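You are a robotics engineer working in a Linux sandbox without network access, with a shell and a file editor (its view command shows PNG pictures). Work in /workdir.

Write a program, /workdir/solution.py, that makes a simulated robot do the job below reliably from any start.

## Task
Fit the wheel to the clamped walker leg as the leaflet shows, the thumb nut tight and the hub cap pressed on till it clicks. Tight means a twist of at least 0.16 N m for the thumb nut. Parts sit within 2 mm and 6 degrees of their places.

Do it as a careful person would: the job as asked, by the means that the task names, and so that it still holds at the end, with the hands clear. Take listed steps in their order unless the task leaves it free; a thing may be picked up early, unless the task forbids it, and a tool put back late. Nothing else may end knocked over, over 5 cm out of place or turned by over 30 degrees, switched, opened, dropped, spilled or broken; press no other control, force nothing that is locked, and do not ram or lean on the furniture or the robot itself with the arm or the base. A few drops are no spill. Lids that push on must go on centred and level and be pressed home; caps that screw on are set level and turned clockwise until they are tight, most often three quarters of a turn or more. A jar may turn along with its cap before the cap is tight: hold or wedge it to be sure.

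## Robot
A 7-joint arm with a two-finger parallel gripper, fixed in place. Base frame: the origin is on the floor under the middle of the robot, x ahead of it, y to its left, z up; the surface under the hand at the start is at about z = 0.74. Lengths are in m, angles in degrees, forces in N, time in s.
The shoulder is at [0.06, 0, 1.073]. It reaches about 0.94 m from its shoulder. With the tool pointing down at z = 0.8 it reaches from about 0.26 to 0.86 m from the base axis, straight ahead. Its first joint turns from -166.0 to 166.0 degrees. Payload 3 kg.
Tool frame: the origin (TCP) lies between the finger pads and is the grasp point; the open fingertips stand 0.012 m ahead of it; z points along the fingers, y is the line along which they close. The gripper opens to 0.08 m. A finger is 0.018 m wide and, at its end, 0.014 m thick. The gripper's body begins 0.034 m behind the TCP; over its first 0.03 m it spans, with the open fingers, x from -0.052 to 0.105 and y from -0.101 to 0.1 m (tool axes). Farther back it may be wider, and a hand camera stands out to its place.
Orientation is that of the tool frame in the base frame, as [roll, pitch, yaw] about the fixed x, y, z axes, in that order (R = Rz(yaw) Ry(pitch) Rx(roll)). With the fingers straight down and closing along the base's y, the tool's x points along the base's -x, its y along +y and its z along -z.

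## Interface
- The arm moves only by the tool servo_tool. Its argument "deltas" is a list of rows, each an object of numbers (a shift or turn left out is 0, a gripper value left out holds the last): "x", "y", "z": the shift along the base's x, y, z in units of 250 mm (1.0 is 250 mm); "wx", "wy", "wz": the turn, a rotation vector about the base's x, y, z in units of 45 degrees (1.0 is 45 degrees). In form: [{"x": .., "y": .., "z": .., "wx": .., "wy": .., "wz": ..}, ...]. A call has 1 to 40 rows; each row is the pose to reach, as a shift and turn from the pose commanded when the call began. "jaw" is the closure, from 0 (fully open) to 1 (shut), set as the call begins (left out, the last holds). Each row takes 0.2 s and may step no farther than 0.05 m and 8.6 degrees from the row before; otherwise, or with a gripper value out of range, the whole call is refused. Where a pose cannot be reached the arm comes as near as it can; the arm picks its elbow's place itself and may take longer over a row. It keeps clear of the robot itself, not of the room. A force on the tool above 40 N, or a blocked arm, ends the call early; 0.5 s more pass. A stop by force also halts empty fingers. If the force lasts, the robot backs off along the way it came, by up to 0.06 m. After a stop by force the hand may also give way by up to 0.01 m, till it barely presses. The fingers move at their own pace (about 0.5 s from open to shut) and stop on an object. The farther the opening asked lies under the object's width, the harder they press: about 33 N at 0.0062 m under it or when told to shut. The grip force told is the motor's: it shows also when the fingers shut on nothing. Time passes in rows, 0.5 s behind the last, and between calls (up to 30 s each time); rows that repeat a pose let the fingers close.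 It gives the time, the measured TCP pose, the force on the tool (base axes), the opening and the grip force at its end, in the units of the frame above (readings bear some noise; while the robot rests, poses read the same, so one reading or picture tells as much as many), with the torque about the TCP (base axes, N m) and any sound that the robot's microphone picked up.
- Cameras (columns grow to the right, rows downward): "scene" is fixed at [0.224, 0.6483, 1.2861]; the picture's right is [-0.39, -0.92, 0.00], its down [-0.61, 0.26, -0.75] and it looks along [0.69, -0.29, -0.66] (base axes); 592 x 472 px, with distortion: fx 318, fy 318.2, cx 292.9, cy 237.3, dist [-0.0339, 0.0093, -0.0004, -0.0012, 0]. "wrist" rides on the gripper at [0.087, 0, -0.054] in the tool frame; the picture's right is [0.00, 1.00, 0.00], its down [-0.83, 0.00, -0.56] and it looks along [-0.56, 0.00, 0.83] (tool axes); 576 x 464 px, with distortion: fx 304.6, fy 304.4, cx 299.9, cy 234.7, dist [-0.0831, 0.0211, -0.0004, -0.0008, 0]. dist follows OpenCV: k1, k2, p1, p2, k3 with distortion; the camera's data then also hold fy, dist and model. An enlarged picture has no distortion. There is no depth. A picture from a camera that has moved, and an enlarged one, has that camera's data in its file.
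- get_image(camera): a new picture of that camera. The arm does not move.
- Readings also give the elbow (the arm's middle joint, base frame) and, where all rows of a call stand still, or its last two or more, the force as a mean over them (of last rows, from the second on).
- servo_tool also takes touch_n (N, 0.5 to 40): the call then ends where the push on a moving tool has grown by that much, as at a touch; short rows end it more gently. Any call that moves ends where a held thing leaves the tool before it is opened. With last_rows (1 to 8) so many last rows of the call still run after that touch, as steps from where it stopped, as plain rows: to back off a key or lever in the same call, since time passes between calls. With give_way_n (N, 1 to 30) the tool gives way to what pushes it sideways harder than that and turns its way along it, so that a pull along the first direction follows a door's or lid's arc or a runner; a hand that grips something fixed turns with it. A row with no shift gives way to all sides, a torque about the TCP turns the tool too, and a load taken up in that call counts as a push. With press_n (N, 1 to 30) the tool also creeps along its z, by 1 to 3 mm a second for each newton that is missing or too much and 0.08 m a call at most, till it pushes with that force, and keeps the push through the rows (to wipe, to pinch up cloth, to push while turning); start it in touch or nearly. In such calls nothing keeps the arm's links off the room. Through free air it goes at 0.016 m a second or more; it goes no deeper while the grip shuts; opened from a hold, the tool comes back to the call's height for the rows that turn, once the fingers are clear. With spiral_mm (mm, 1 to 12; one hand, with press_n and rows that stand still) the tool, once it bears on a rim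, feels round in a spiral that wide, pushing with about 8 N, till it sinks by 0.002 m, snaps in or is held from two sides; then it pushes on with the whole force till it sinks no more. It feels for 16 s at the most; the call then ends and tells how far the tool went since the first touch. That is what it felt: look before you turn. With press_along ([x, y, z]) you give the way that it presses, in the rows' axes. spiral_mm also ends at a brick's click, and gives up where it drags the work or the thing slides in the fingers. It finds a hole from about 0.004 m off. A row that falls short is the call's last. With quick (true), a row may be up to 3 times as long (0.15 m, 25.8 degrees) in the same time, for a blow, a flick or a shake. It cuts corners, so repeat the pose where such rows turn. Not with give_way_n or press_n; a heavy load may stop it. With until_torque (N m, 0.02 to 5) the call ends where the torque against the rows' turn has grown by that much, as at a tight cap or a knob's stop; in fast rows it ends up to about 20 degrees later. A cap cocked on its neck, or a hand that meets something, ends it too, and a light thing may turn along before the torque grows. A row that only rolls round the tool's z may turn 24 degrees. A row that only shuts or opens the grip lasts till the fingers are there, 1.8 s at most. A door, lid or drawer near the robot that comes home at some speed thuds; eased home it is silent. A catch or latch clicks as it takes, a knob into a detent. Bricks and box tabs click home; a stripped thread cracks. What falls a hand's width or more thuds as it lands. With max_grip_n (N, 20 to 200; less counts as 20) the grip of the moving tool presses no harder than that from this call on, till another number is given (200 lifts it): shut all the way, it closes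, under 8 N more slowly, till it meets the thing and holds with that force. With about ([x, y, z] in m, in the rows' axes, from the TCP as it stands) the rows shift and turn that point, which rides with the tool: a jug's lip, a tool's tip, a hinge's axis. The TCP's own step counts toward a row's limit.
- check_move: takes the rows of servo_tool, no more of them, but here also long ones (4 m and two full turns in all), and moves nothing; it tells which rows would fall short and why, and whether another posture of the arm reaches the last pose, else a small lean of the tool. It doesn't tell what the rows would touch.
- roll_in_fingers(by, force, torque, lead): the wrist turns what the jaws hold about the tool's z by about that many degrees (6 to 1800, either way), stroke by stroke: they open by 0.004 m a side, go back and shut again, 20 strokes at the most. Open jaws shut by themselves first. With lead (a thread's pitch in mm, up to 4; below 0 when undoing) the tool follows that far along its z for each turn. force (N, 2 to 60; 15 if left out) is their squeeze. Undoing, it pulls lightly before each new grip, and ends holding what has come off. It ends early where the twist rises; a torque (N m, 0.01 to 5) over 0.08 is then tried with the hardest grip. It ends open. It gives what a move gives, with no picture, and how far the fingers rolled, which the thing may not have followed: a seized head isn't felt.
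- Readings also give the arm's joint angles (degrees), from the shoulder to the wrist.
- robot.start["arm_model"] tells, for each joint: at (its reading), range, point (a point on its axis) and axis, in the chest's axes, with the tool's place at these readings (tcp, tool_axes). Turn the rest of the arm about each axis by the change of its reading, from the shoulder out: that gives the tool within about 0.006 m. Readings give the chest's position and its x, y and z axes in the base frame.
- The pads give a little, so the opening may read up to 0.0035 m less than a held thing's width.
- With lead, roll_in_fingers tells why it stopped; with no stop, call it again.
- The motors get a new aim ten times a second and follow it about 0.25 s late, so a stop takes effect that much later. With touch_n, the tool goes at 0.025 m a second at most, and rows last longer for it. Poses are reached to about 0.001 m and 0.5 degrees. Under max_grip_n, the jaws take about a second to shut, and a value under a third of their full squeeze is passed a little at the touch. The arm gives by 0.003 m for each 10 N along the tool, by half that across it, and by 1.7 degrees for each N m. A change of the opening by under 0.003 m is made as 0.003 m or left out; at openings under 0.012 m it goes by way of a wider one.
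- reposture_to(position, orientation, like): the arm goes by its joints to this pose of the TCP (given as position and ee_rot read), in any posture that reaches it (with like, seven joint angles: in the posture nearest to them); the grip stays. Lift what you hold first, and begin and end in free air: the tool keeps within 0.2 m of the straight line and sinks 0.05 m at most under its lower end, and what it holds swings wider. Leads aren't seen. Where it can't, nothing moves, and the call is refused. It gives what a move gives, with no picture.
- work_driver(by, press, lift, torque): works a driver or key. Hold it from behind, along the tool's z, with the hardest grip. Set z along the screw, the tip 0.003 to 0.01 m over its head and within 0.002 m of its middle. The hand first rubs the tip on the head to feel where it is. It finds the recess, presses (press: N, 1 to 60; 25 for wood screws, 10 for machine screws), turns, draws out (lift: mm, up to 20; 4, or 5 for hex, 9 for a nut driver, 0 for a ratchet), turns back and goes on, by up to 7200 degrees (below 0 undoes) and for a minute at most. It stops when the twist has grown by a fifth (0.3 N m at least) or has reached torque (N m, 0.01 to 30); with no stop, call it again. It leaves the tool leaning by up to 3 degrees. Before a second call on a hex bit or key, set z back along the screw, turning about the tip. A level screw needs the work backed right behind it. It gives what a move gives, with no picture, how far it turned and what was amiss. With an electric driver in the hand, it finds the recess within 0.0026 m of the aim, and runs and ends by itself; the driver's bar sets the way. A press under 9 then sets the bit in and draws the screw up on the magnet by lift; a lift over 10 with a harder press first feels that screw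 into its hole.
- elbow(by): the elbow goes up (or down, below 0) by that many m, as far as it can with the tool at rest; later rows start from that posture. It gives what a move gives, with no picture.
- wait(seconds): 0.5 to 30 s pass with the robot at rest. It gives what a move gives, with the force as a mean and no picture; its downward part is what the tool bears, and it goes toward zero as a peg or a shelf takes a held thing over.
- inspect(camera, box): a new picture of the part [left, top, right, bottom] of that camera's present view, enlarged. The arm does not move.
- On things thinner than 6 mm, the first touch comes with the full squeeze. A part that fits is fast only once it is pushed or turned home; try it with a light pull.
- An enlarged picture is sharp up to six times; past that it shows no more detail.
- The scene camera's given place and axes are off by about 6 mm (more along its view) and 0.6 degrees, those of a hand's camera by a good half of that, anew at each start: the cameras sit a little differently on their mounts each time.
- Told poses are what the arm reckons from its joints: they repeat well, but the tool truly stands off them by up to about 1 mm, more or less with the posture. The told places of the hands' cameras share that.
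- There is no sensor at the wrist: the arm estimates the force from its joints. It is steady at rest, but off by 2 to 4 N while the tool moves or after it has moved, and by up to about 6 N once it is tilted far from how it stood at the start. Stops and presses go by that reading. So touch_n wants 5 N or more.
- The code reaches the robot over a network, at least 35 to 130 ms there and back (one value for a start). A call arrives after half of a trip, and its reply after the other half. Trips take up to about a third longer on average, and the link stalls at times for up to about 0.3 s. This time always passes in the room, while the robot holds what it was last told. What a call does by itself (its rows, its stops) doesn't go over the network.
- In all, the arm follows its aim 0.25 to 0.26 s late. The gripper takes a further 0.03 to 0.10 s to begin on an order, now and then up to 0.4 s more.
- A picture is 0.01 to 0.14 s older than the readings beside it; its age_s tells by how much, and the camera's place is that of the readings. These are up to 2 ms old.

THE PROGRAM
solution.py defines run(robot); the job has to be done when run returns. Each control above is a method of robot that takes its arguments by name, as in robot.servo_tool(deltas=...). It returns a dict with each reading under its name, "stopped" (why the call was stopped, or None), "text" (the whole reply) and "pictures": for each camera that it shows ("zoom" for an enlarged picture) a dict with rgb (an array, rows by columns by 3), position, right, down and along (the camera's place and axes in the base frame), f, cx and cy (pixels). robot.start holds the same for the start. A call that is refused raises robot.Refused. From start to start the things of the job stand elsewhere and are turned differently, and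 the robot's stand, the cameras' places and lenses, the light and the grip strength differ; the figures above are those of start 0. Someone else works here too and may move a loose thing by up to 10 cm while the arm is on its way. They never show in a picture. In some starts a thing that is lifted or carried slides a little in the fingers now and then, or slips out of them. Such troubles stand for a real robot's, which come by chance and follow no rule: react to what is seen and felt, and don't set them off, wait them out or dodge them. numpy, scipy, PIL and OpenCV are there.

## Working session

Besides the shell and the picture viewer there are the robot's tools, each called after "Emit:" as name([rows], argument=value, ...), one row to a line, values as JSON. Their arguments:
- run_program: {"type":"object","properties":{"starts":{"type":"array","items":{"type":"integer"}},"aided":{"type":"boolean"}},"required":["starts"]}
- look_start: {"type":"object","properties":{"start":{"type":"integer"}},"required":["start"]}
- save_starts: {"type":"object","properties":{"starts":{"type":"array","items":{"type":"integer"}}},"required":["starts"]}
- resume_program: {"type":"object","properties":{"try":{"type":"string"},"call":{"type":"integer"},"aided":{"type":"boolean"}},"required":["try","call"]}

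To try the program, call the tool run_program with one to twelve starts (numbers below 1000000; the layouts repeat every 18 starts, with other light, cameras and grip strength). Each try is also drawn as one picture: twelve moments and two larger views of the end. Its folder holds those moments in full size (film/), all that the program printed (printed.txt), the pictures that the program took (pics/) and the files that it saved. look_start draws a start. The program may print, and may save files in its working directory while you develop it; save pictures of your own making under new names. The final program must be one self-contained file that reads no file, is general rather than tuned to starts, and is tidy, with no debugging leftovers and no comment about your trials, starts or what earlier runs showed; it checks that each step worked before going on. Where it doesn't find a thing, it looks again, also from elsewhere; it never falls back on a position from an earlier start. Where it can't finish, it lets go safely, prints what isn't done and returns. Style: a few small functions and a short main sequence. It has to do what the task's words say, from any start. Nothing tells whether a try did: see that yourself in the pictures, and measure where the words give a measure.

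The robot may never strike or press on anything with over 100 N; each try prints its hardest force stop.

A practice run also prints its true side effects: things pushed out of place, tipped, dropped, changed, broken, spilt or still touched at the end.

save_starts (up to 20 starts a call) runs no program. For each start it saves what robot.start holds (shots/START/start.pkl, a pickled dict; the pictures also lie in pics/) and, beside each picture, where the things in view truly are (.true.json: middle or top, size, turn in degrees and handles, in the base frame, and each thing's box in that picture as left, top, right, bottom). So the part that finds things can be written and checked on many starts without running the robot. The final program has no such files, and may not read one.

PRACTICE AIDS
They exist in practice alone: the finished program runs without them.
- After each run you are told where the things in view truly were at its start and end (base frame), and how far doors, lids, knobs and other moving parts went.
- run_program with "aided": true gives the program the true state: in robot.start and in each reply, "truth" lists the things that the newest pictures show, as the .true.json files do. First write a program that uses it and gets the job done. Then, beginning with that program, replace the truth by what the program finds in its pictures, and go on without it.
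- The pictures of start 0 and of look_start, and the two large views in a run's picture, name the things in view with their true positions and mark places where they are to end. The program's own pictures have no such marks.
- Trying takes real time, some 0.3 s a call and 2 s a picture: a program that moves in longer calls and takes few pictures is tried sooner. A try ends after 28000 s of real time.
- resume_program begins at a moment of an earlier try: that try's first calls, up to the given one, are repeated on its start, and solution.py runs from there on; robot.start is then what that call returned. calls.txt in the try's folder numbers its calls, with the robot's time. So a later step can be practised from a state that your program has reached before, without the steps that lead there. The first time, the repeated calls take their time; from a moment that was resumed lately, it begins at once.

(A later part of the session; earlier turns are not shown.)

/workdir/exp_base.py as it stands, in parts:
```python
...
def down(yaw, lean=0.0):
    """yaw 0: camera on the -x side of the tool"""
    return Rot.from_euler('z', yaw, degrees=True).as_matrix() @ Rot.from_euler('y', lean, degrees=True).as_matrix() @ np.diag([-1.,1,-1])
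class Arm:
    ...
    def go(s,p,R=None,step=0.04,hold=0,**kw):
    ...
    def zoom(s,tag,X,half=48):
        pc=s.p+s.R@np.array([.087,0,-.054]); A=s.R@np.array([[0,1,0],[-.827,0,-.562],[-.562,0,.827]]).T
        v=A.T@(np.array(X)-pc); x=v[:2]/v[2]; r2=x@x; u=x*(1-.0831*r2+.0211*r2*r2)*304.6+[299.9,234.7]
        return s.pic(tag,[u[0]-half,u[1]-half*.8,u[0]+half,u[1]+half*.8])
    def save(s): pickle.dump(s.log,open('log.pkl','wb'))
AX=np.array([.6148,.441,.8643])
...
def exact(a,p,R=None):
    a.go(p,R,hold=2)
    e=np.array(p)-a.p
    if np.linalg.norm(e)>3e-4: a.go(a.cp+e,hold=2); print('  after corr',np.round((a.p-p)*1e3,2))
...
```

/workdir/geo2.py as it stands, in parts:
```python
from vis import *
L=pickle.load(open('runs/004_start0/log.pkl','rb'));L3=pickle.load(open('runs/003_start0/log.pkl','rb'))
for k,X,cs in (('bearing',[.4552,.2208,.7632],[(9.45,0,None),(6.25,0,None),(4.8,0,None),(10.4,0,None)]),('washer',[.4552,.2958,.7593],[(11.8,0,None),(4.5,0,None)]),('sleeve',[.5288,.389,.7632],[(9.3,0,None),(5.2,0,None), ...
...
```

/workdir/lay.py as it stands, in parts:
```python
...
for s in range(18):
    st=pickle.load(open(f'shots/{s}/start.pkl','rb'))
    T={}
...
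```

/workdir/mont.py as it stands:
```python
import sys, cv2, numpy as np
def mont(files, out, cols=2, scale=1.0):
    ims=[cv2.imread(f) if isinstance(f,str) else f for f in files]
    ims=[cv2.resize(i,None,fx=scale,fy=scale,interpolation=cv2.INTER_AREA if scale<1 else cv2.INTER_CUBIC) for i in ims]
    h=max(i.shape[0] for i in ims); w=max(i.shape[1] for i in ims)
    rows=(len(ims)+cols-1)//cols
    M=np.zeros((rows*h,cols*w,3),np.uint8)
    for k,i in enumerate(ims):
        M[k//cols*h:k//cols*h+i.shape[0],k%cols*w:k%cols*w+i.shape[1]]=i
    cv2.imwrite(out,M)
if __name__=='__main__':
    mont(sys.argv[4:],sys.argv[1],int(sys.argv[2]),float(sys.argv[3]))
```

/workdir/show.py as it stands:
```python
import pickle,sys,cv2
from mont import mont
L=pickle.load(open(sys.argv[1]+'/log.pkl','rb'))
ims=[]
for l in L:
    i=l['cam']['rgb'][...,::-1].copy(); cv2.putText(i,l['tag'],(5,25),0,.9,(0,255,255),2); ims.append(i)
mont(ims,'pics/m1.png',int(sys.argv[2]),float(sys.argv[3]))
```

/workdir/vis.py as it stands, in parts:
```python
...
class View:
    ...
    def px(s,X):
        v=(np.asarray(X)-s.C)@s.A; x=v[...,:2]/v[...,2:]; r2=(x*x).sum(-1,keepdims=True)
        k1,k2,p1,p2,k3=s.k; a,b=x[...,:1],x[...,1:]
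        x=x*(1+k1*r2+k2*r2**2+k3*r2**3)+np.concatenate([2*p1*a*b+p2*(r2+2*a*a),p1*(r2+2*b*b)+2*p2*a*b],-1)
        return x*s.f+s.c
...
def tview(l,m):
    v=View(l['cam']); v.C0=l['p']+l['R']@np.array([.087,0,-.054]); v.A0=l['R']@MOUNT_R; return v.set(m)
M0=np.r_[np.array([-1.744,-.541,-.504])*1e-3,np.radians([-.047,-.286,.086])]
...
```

View /workdir/pics/m1.png

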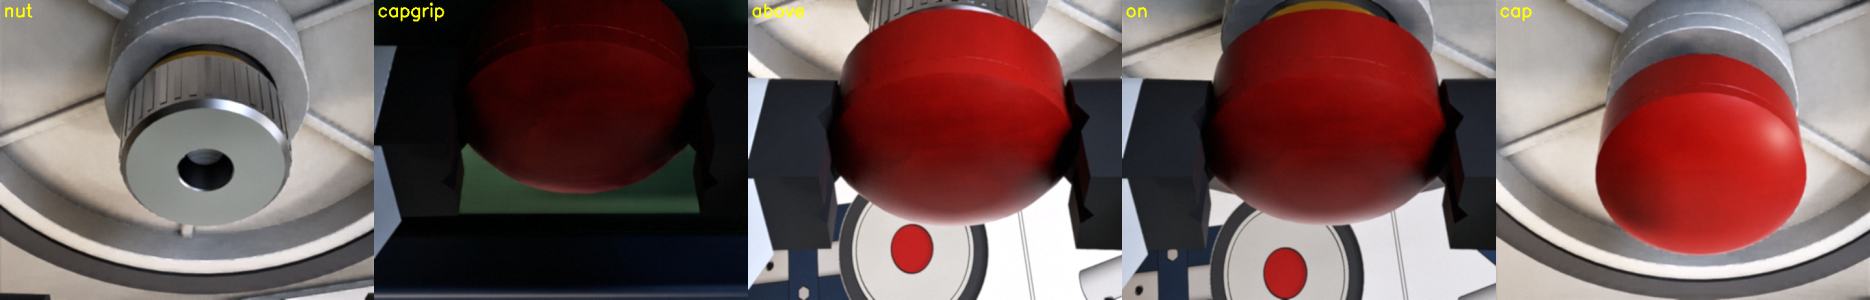

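```bash
cd /workdir; cat exp_base.py > solution.py; cat >> solution.py <<'E'
def run(robot):
    a=Arm(robot)
    sc=robot.start['pictures']['scene']; C=sc['position']
    p=np.array([.60,.42,1.10]); az=np.degrees(np.arctan2(p[1]-C[1],p[0]-C[0]))
    for yaw in (az,az+90):
        a.go(p,down(yaw),hold=2)
        v=np.array([sc['right'],sc['down'],sc['along']])@(p+[0,0,.09]-C); u=v[:2]/v[2]*sc['f']+[sc['cx'],sc['cy']]
        r=robot.inspect(camera='scene',box=[int(u[0]-130),max(0,int(u[1]-105)),int(u[0]+130),int(u[1]+105)])
        a.log.append(dict(tag='hand',p=a.p,R=a.R,cam=dict(r['pictures']['zoom'])))
    a.go([.6,.44,.92],down(0))
    for x,y in ((-.02,0),(-.028,0),(-.036,0),(-.045,0),(-.055,0),(-.065,0),(-.028,.06),(-.036,.06),(-.045,.06),(-.028,.095),(-.02,.095),(0,.095),(0,.06),(0,0),(.028,0),(.036,0),(.05,0),(.07,0),(.09,0),(.105,0),(.115,0),(.09,.03),(.05,.03),(.036,.06)):
        q=AX-down(0)@np.array([x,y,0])
        a.go([q[0],q[1],.89],down(0)); a.go([q[0],q[1],.84])
        r=a.go([q[0],q[1],.79 if abs(x)>.03 else .812],step=.002,touch_n=5)
        print('PROBE',x,y,round(AX[2]-a.p[2],4),bool(r['stopped']))
        a.go([q[0],q[1],.89])
    a.save()
E
```

```text
(no output)
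```

Emit:
run_program(starts=[0])

```text
start 0: the program ran to its end; ended at 175 s after 101 calls; force stops 0; side effects: none; picture: runs/009_start0/film.png
truly, at the start (base frame, m): spacer sleeve middle [0.529, 0.388, 0.756], turned 49.0 degrees; wheel bearing middle [0.455, 0.22, 0.759], turned -90.0 degrees; walker wheel middle [0.522, 0.63, 0.766], turned -5.0 degrees; wheel bearing middle [0.53, 0.22, 0.759], turned -90.0 degrees; brass washer middle [0.455, 0.295, 0.758], turned -90.0 degrees; thumb nut middle [0.518, 0.502, 0.755], turned 47.0 degrees; hub cap middle [0.525, 0.32, 0.757], turned -90.0 degrees; clamped walker leg middle [0.615, 0.333, 0.806], turned -90.0 degrees; wheel kit board middle [0.53, 0.42, 0.75], turned -90.0 degrees; day cup middle [0.61, 0.026, 0.755], turned -90.0 degrees
truly, at the end (base frame, m): spacer sleeve middle [0.529, 0.388, 0.756], turned 49.0 degrees; wheel bearing middle [0.455, 0.22, 0.759], turned -90.0 degrees; walker wheel middle [0.522, 0.63, 0.766], turned -5.0 degrees; wheel bearing middle [0.53, 0.22, 0.759], turned -90.0 degrees; brass washer middle [0.455, 0.295, 0.758], turned -90.0 degrees; thumb nut middle [0.518, 0.502, 0.755], turned 47.0 degrees; hub cap middle [0.525, 0.32, 0.757], turned -90.0 degrees; clamped walker leg middle [0.615, 0.333, 0.806], turned -90.0 degrees; wheel kit board middle [0.53, 0.42, 0.75], turned -90.0 degrees; walker wheel leaflet middle [0.896, 0.491, 0.873], turned -77.0 degrees; day cup middle [0.68, 0.047, 0.755], turned -90.0 degrees; day cup middle [0.61, 0.026, 0.755], turned -90.0 degrees; timer battery middle [0.76, 0.033, 0.769], turned -90.0 degrees; battery block middle [0.76, 0.01, 0.749], turned -90.0 degrees; timer battery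 middle [0.76, -0.013, 0.769], turned -90.0 degrees; day cup middle [0.68, -0.025, 0.755], turned -90.0 degrees
.2 0.7] deg [ 0.3 -0.4 -0.1] F [-0.9, -1.8, 0.1] w 0.08 0.1 None
go [0.7198 0.441  0.84  ] err mm [0.3 0.2 0.1] deg [ 0.2 -0.4 -0.2] F [-0.3, -1.2, -0.2] w 0.08 0.1 None
go [0.7198 0.441  0.79  ] err mm [-0.1 -0.4 16.8] deg [ 0.2  0.1 -0.2] F [0.7, -1.7, -0.7] w 0.08 0.0 stopped in row 19: the force on the tool changed by as much as was asked; the commanded pose now lies on the row's line, as far along as the tool got
PROBE 0.105 0 0.0575 True
go [0.7198 0.441  0.89  ] err mm [0.8 0.4 0.9] deg [ 0.1 -0.3  0. ] F [0.2, -1.3, 0.6] w 0.08 0.1 None
go [0.7298 0.441  0.89  ] err mm [0.4 0.2 0. ] deg [ 0.2 -0.1 -0.2] F [-1.2, -1.1, 0.8] w 0.08 0.0 None
go [0.7298 0.441  0.84  ] err mm [-0.1  0.4  0. ] deg [ 0.2 -0.1 -0.2] F [0.8, -2.0, -1.4] w 0.08 0.1 None
go [0.7298 0.441  0.79  ] err mm [ 0.   0.2 -0.3] deg [ 0.2 -0.1 -0.2] F [-0.1, -0.2, 0.1] w 0.08 0.1 None
PROBE 0.115 0 0.0746 False
go [0.7298 0.441  0.89  ] err mm [ 0.3  0.7 -0.3] deg [ 0.3 -0.1 -0.2] F [0.3, -1.5, -1.5] w 0.08 0.0 None
go [0.7048 0.411  0.89  ] err mm [0.5 0.1 0.5] deg [ 0.3 -0.2 -0.2] F [0.5, -0.3, -1.4] w 0.08 0.1 None
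go [0.7048 0.411  0.84  ] err mm [0.8 0.7 0.2] deg [ 0.3 -0.2 -0.2] F [0.0, -2.2, -0.7] w 0.08 0.2 None
go [0.7048 0.411  0.79  ] err mm [ 0.4  0.9 -0.2] deg [ 0.2 -0.1 -0.2] F [-0.1, -2.1, 0.3] w 0.08 0.1 None
PROBE 0.09 0.03 0.0745 False
go [0.7048 0.411  0.89  ] err mm [0.4 0.4 0.5] deg [-0.  -0.3 -0.2] F [0.2, -2.1, -1.3] w 0.08 0.1 None
go [0.6648 0.411  0.89  ] err mm [ 0.4  0.3 -0.1] deg [-0.  -0.3 -0.2] F [0.9, -1.3, -1.2] w 0.08 0.1 None
go [0.6648 0.411  0.84  ] err mm [ 0.7  0.2 -0.7] deg [-0.1 -0.2 -0.2] F [-0.6, -1.3, -0.4] w 0.08 0.0 None
go [0.6648 0.411  0.79  ] err mm [0.3 0.6 0.3] deg [-0.  -0.2 -0.2] F [0.6, -0.9, 0.8] w 0.08 0.0 None
PROBE 0.05 0.03 0.074 False
go [0.6648 0.411  0.89  ] err mm [-0.  -0.  -0.5] deg [-0.  -0.2 -0.2] F [0.1, -1.6, -1.7] w 0.08 0.1 None
go [0.6508 0.381  0.89  ] err mm [0.  0.2 0.2] deg [ 0.1 -0.3 -0.2] F [-0.2, -1.5, -1.5] w 0.08 0.0 None
go [0.6508 0.381  0.84  ] err mm [0.7 0.3 0. ] deg [-0.  -0.3 -0.2] F [0.5, -1.9, 0.0] w 0.08 0.0 None
go [0.6508 0.381  0.79  ] err mm [ 0.8  0.5 25.9] deg [-0.1 -0.2 -0.2] F [0.2, -2.5, 0.0] w 0.08 0.0 stopped in row 15: the force on the tool changed by as much as was asked; the commanded pose now lies on the row's line, as far along as the tool got
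PROBE 0.036 0.06 0.0484 True
go [0.6508 0.381  0.89  ] err mm [-1.2 -0.1  0.2] deg [ 0.1 -0.1  0. ] F [-1.0, -1.2, -1.2] w 0.08 0.1 None
```

```bash
cd /workdir; grep PROBE runs/009_start0/printed.txt | tr '\n' ';'; python3 - <<'E'
from vis import *
from mont import mont
L=pickle.load(open('runs/009_start0/log.pkl','rb')); ims=[]
for l,ax in zip(L,(1,0)):
    v=View(l['cam']); g=np.arange(-.16,.16,5e-4); h=np.arange(-.25,.03,5e-4)
    P=l['p']+g[None,:,None]*l['R'][:,ax]+h[:,None,None]*l['R'][:,2]
    u=v.px(P).astype(np.float32); o=cv2.remap(v.rgb,u[...,0],u[...,1],1)[...,::-1].copy()
    for x in range(-150,160,50): cv2.line(o,(320+2*x,0),(320+2*x,560),(0,255,255)); cv2.putText(o,str(x),(322+2*x,550),0,.5,(0,255,255))
    for z in range(0,260,50): cv2.line(o,(0,500-2*z),(640,500-2*z),(0,255,255))
    ims.append(o)
mont(ims,'pics/m1.png',2,1)
E
```

```text
PROBE -0.02 0 0.0357 True;PROBE -0.028 0 0.0446 True;PROBE -0.036 0 0.0443 True;PROBE -0.045 0 0.0444 True;PROBE -0.055 0 0.0457 True;PROBE -0.065 0 0.0734 False;PROBE -0.028 0.06 0.0483 True;PROBE -0.036 0.06 0.0482 True;PROBE -0.045 0.06 0.0745 False;PROBE -0.028 0.095 0.0524 False;PROBE -0.02 0.095 0.041 True;PROBE 0 0.095 0.0343 True;PROBE 0 0.06 0.0172 True;PROBE 0 0 0.0337 True;PROBE 0.028 0 0.0533 False;PROBE 0.036 0 0.0744 False;PROBE 0.05 0 0.0745 False;PROBE 0.07 0 0.0717 True;PROBE 0.09 0 0.0503 True;PROBE 0.105 0 0.0575 True;PROBE 0.115 0 0.0746 False;PROBE 0.09 0.03 0.0745 False;PROBE 0.05 0.03 0.074 False;PROBE 0.036 0.06 0.0484 True;
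```

View /workdir/pics/m1.png

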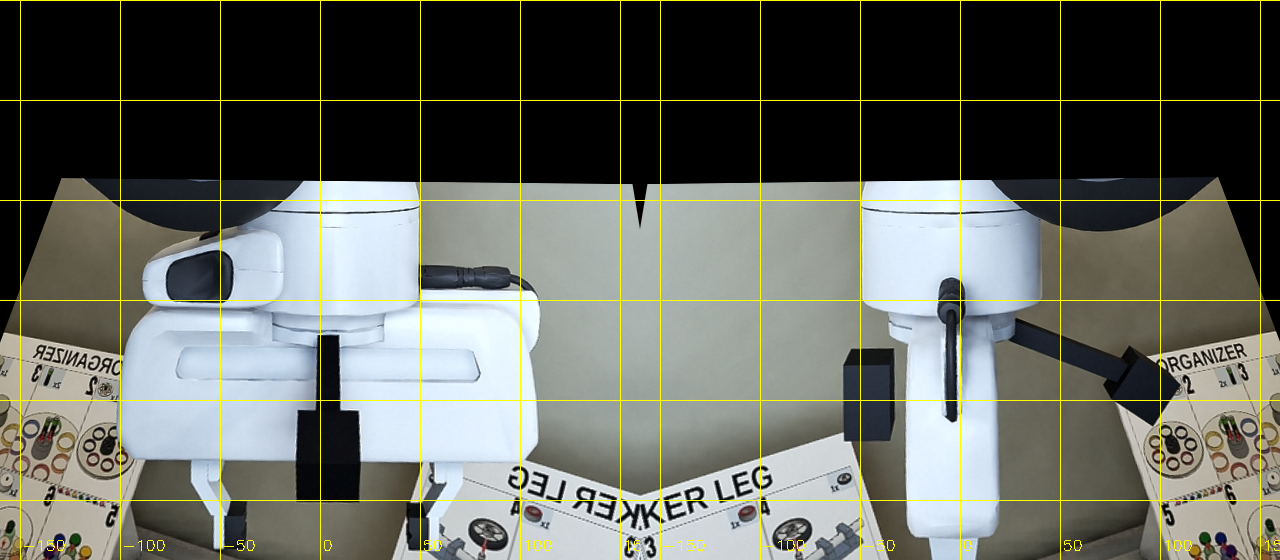

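```bash
cd /workdir; grep -n inspect runs/005_start0/calls.txt | head -8; cat exp_base.py > solution.py; cat >> solution.py <<'E'
def run(robot):
    import io,contextlib
    a=Arm(robot); a.cR=down(0)
    for dx,dy in ((0,0),(0,.5),(0,-.5),(1,0),(-1,0),(0,1.2),(1.6,0),(-2.2,0)):
        out=[]
        with contextlib.redirect_stdout(io.StringIO()):
            exact(a,[AX[0]+dx/1e3,AX[1]+dy/1e3,.882])
            f0=np.array(a.last['ft_force']); c=a.cp.copy()
            for z in (.874,.869,.864,.859,.850,.835):
                r=a.go([c[0],c[1],z],step=.002,touch_n=14)
                out.append(f"{a.p[2]*1e3:.0f}:{np.round((a.p-AX)[:2]*1e3,1)} F{np.round(r['ft_force']-f0,0)}{'STOP' if r['stopped'] else ''}")
                if r['stopped']: break
            a.go([c[0],c[1],.885],step=.005)
        print(dx,dy,*out); a.zoom(f'{dx},{dy}',a.p+[0,0,-.005],70)
    r=a.go([.70,.60,.9]); print(r['text'])
    a.save()
E
```

```text
8:8 9.6 s inspect
13:13 14.6 s inspect
15:15 18.0 s inspect
19:19 25.0 s inspect
26:26 33.8 s inspect
32:32 42.6 s inspect
34:34 45.7 s inspect
38:38 49.9 s inspect
```

Emit:
resume_program(try="005_start0", call=31)

```text
start 0: the program ran to its end; ended at 159 s after 80 calls; force stops 0; side effects: ww low is still touched; picture: runs/010_start0/film.png
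truly, at the start (base frame, m): spacer sleeve middle [0.529, 0.388, 0.756], turned 49.0 degrees; wheel bearing middle [0.455, 0.22, 0.759], turned -90.0 degrees; walker wheel middle [0.522, 0.63, 0.766], turned -5.0 degrees; wheel bearing middle [0.53, 0.22, 0.759], turned -90.0 degrees; brass washer middle [0.455, 0.295, 0.758], turned -90.0 degrees; thumb nut middle [0.518, 0.502, 0.755], turned 47.0 degrees; hub cap middle [0.525, 0.32, 0.757], turned -90.0 degrees; clamped walker leg middle [0.615, 0.333, 0.806], turned -90.0 degrees; wheel kit board middle [0.53, 0.42, 0.75], turned -90.0 degrees; day cup middle [0.61, 0.026, 0.755], turned -90.0 degrees
truly, at the end (base frame, m): spacer sleeve middle [0.614, 0.441, 0.808], turned 50.0 degrees; wheel bearing middle [0.664, 0.534, 0.886], turned -90.0 degrees; walker wheel middle [0.522, 0.63, 0.766], turned -5.0 degrees; wheel bearing middle [0.53, 0.22, 0.759], turned -90.0 degrees; brass washer middle [0.455, 0.295, 0.758], turned -90.0 degrees; thumb nut middle [0.518, 0.502, 0.755], turned 47.0 degrees; hub cap middle [0.525, 0.32, 0.757], turned -90.0 degrees; wheel kit board middle [0.53, 0.42, 0.75], turned -90.0 degrees; clamped walker leg middle [0.614, 0.333, 0.806], turned -90.0 degrees; walker wheel leaflet middle [0.896, 0.491, 0.873], turned -77.0 degrees
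0 0 874:[-0.4 -0.4] F[1. 0. 2.] 869:[-0.4 -0.2] F[ 1. -0.  2.] 864:[-0.4 -0.2] F[1. 0. 1.] 859:[-0.3 -0.1] F[1. 0. 1.] 851:[-0.4 -0.2] F[1. 0. 1.] 835:[-0.3 -0.1] F[ 1. -0.  1.]
0 0.5 874:[-0.1  0.3] F[1. 1. 1.] 869:[0.3 0.5] F[ 1. -1.  1.] 865:[0.3 0.4] F[ 0. -1.  3.] 859:[0.2 0.2] F[1. 0. 0.] 850:[0.3 0.1] F[2. 0. 1.] 835:[0.1 0.3] F[1. 1. 0.]
0 -0.5 874:[-0.2 -0.7] F[0. 1. 1.] 869:[-0.3 -0.7] F[-0.  1.  1.] 864:[-0.1 -0.4] F[-1.  1.  2.] 859:[ 0.  -0.2] F[-1.  1.  2.] 850:[-0.1 -0.1] F[-0.  0.  1.] 835:[-0.2 -0.3] F[-1.  0.  1.]
1 0 874:[0.3 0.6] F[0. 1. 1.] 869:[0.3 0.6] F[0. 0. 2.] 865:[0.3 0.7] F[-0. -0.  4.] 859:[0.3 0.4] F[-0. -0.  1.] 850:[-0.1  0.3] F[1. 1. 2.] 835:[0.3 0.4] F[1. 1. 1.]
-1 0 875:[-0.8  0. ] F[0. 0. 2.] 869:[-0.6  0. ] F[0. 1. 0.] 865:[-0.2  0. ] F[ 2. -1.  2.] 860:[-0.4  0. ] F[ 4. -2.  2.] 850:[-0.2  0. ] F[ 5. -1.  2.] 836:[-0.3 -0.2] F[ 4. -1.  2.]
0 1.2 875:[-0.2  1.1] F[-1. -2.  4.] 875:[-0.2  0.9] F[-3. -6. 13.] 865:[-0.2  0.8] F[ 0. -4.  4.] 865:[-0.1  0.8] F[-3. -7. 12.] 849:[-0.1  0.4] F[-0. -4.  1.] 834:[-0.1  0.4] F[ 0. -3.  2.]
1.6 0 875:[1.2 0.3] F[-1.  0.  4.] 868:[0.5 0.2] F[-3.  0.  1.] 864:[0.4 0.4] F[-4.  0.  4.] 860:[0.4 0. ] F[-4. -0.  4.] 850:[0.2 0. ] F[-2.  0.  3.] 836:[0.4 0.1] F[-2.  1.  2.]
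-2.2 0 876:[-1.6 -0.4] F[-1. -0.  4.] 870:[-0.3 -0.2] F[5. 2. 1.] 866:[-0.1 -0.3] F[4. 2. 3.] 861:[0.  0.2] F[5. 2. 1.] 852:[ 0.  -0.1] F[5. 2. 1.] 836:[-0.2  0. ] F[6. 2. 1.]
go [0.7 0.6 0.9] err mm [-36.2 -64.9  -5.6] deg [-0.  -0.1 -0.1] F [0.3, -2.4, 0.1] w 0.0211 33.2 None
t: 159.2
position: [0.6638, 0.5351, 0.8944]
ee_rot: [-180.0, 0.1, 179.9]
ft_force: [0.3, -2.4, 0.1]
wrist_torque: [0.22, 0.12, -0.11]
grip_width: 0.0211
grasp_force: 33.2
joint angles: [40.7, 71.3, 2.8, 30.1, -2.7, 78.5, 42.2]
elbow: [0.3039, 0.215, 1.096]
out of reach, approached as far as the arm can: row 4 (row 4: the arm is stretched; short by 0.038 m and 0.0 degrees)
joints allow a turn about the tool's z of: [80.0, -250.0]
chest position: [0.0001, 0.0001, 1.073]
chest axes: [[1.0, 0.0, 0.0], [0.0, 1.0, 0.0], [0.0, 0.0, 1.0]]
```

```bash
cd /workdir; sleep 1; d=$(ls -d runs/* | tail -1); head -8 $d/printed.txt; python3 show.py $d 4 .5
```

```text
0 0 874:[-0.4 -0.4] F[1. 0. 2.] 869:[-0.4 -0.2] F[ 1. -0.  2.] 864:[-0.4 -0.2] F[1. 0. 1.] 859:[-0.3 -0.1] F[1. 0. 1.] 851:[-0.4 -0.2] F[1. 0. 1.] 835:[-0.3 -0.1] F[ 1. -0.  1.]
0 0.5 874:[-0.1  0.3] F[1. 1. 1.] 869:[0.3 0.5] F[ 1. -1.  1.] 865:[0.3 0.4] F[ 0. -1.  3.] 859:[0.2 0.2] F[1. 0. 0.] 850:[0.3 0.1] F[2. 0. 1.] 835:[0.1 0.3] F[1. 1. 0.]
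0 -0.5 874:[-0.2 -0.7] F[0. 1. 1.] 869:[-0.3 -0.7] F[-0.  1.  1.] 864:[-0.1 -0.4] F[-1.  1.  2.] 859:[ 0.  -0.2] F[-1.  1.  2.] 850:[-0.1 -0.1] F[-0.  0.  1.] 835:[-0.2 -0.3] F[-1.  0.  1.]
1 0 874:[0.3 0.6] F[0. 1. 1.] 869:[0.3 0.6] F[0. 0. 2.] 865:[0.3 0.7] F[-0. -0.  4.] 859:[0.3 0.4] F[-0. -0.  1.] 850:[-0.1  0.3] F[1. 1. 2.] 835:[0.3 0.4] F[1. 1. 1.]
-1 0 875:[-0.8  0. ] F[0. 0. 2.] 869:[-0.6  0. ] F[0. 1. 0.] 865:[-0.2  0. ] F[ 2. -1.  2.] 860:[-0.4  0. ] F[ 4. -2.  2.] 850:[-0.2  0. ] F[ 5. -1.  2.] 836:[-0.3 -0.2] F[ 4. -1.  2.]
0 1.2 875:[-0.2  1.1] F[-1. -2.  4.] 875:[-0.2  0.9] F[-3. -6. 13.] 865:[-0.2  0.8] F[ 0. -4.  4.] 865:[-0.1  0.8] F[-3. -7. 12.] 849:[-0.1  0.4] F[-0. -4.  1.] 834:[-0.1  0.4] F[ 0. -3.  2.]
1.6 0 875:[1.2 0.3] F[-1.  0.  4.] 868:[0.5 0.2] F[-3.  0.  1.] 864:[0.4 0.4] F[-4.  0.  4.] 860:[0.4 0. ] F[-4. -0.  4.] 850:[0.2 0. ] F[-2.  0.  3.] 836:[0.4 0.1] F[-2.  1.  2.]
-2.2 0 876:[-1.6 -0.4] F[-1. -0.  4.] 870:[-0.3 -0.2] F[5. 2. 1.] 866:[-0.1 -0.3] F[4. 2. 3.] 861:[0.  0.2] F[5. 2. 1.] 852:[ 0.  -0.1] F[5. 2. 1.] 836:[-0.2  0. ] F[6. 2. 1.]
```

```bash
cd /workdir; python3 - <<'E'
from vis import *
from mont import mont
import json
L=pickle.load(open('runs/003_start0/log.pkl','rb')); v=tview(L[-4],M0); ims=[]
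for z in (.761,.811):
    g=np.arange(-.06,.06,4e-4); h=np.arange(-.27,.05,4e-4)
    P=np.stack(np.broadcast_arrays(.615+g[:,None],.441+h[None],z),-1); u=v.px(P).astype(np.float32)
    o=cv2.remap(v.rgb,u[...,0],u[...,1],1)[...,::-1].copy()
    for y in range(-250,50,25): x=int((y+270)/.4); cv2.line(o,(x,0),(x,300),(0,255,255)); cv2.putText(o,str(y),(x+2,295),0,.4,(0,255,255))
    for y in range(-50,60,25): cv2.line(o,(0,int((y+60)/.4)),(800,int((y+60)/.4)),(0,255,255))
    ims.append(o)
mont(ims,'pics/m1.png',2,1)
for s in range(18):
    st=pickle.load(open(f'shots/{s}/start.pkl','rb')); out=[]
    for c in ('scene','wrist'):
        im=cv2.GaussianBlur(st['pictures'][c]['rgb'].astype(np.float32),(0,0),1.5); R,G,B=im.transpose(2,0,1)
        g=(G-np.maximum(R,B))/(G+15)
        out.append(np.histogram(g,[-1,.02,.05,.08,.11,.14,.18,.22,.26,.3,1])[0][1:]//100)
    print(s,*out)
E
```

```text
0 [242   7   7   8  43 150  63   0   1] [ 14  10  11  11  61 343 192   0   4]
1 [262  63  45  16   7   8   8   0   1] [ 82  14   7   7  10  42 187  40   1]
2 [88  4  3  3  5 14 12  0  1] [ 7  6  5  7 20 83 40 13 14]
3 [ 10   8   8  10  31 110 132   0   3] [ 17   9   9   9  23 128 154  18   3]
4 [21  6  5  6  9 48 80  0  0] [  5   3   3   3   5  11 139   7   5]
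5 [185 138   7   5   9  31  43  10   3] [ 48   8   8   8  17  87 235  15   9]
6 [  8   6   6   7  25 109  68   0   0] [ 12  10  10  16  94 299 141   0   4]
7 [59 17  3  3  4 13 32  0  1] [ 18  11  11  11  41 168 273  46   4]
8 [370  19  10  25 159  16   0   0   0] [  9   7   7  26 197  54   3   2   3]
9 [282 167  10  17 121  23   0   0   1] [ 11   7   6   7  28 428  40   0   2]
10 [ 12   6   4   4   8  27 100   0   0] [ 35  10  12   8  13  52 304  60   3]
11 [ 8  6  6  7 12 76 10 15  3] [ 10   7   7   7  14 106 181   0   2]
12 [6 3 3 2 8 7 1 0 2] [ 31  15  12  15  40 244  25   3   2]
13 [ 9 11  9 11 14 58 12  1  0] [ 11   9   9   9  18 144 312   2   0]
14 [294 148   8   3   4  10  25   3   1] [  9   7   7  19  99 151  50   1   3]
15 [27  6  4  4  9 14  7  1  1] [126  17   4   3   5  55  69  18   5]
16 [203  38   7   8  27 121   4   1   2] [ 46  14  13  12 214 219   2   0   4]
17 [10  7  8  9 88 89 22  0  1] [ 21   8   8  10  52 147  41   4   5]
```

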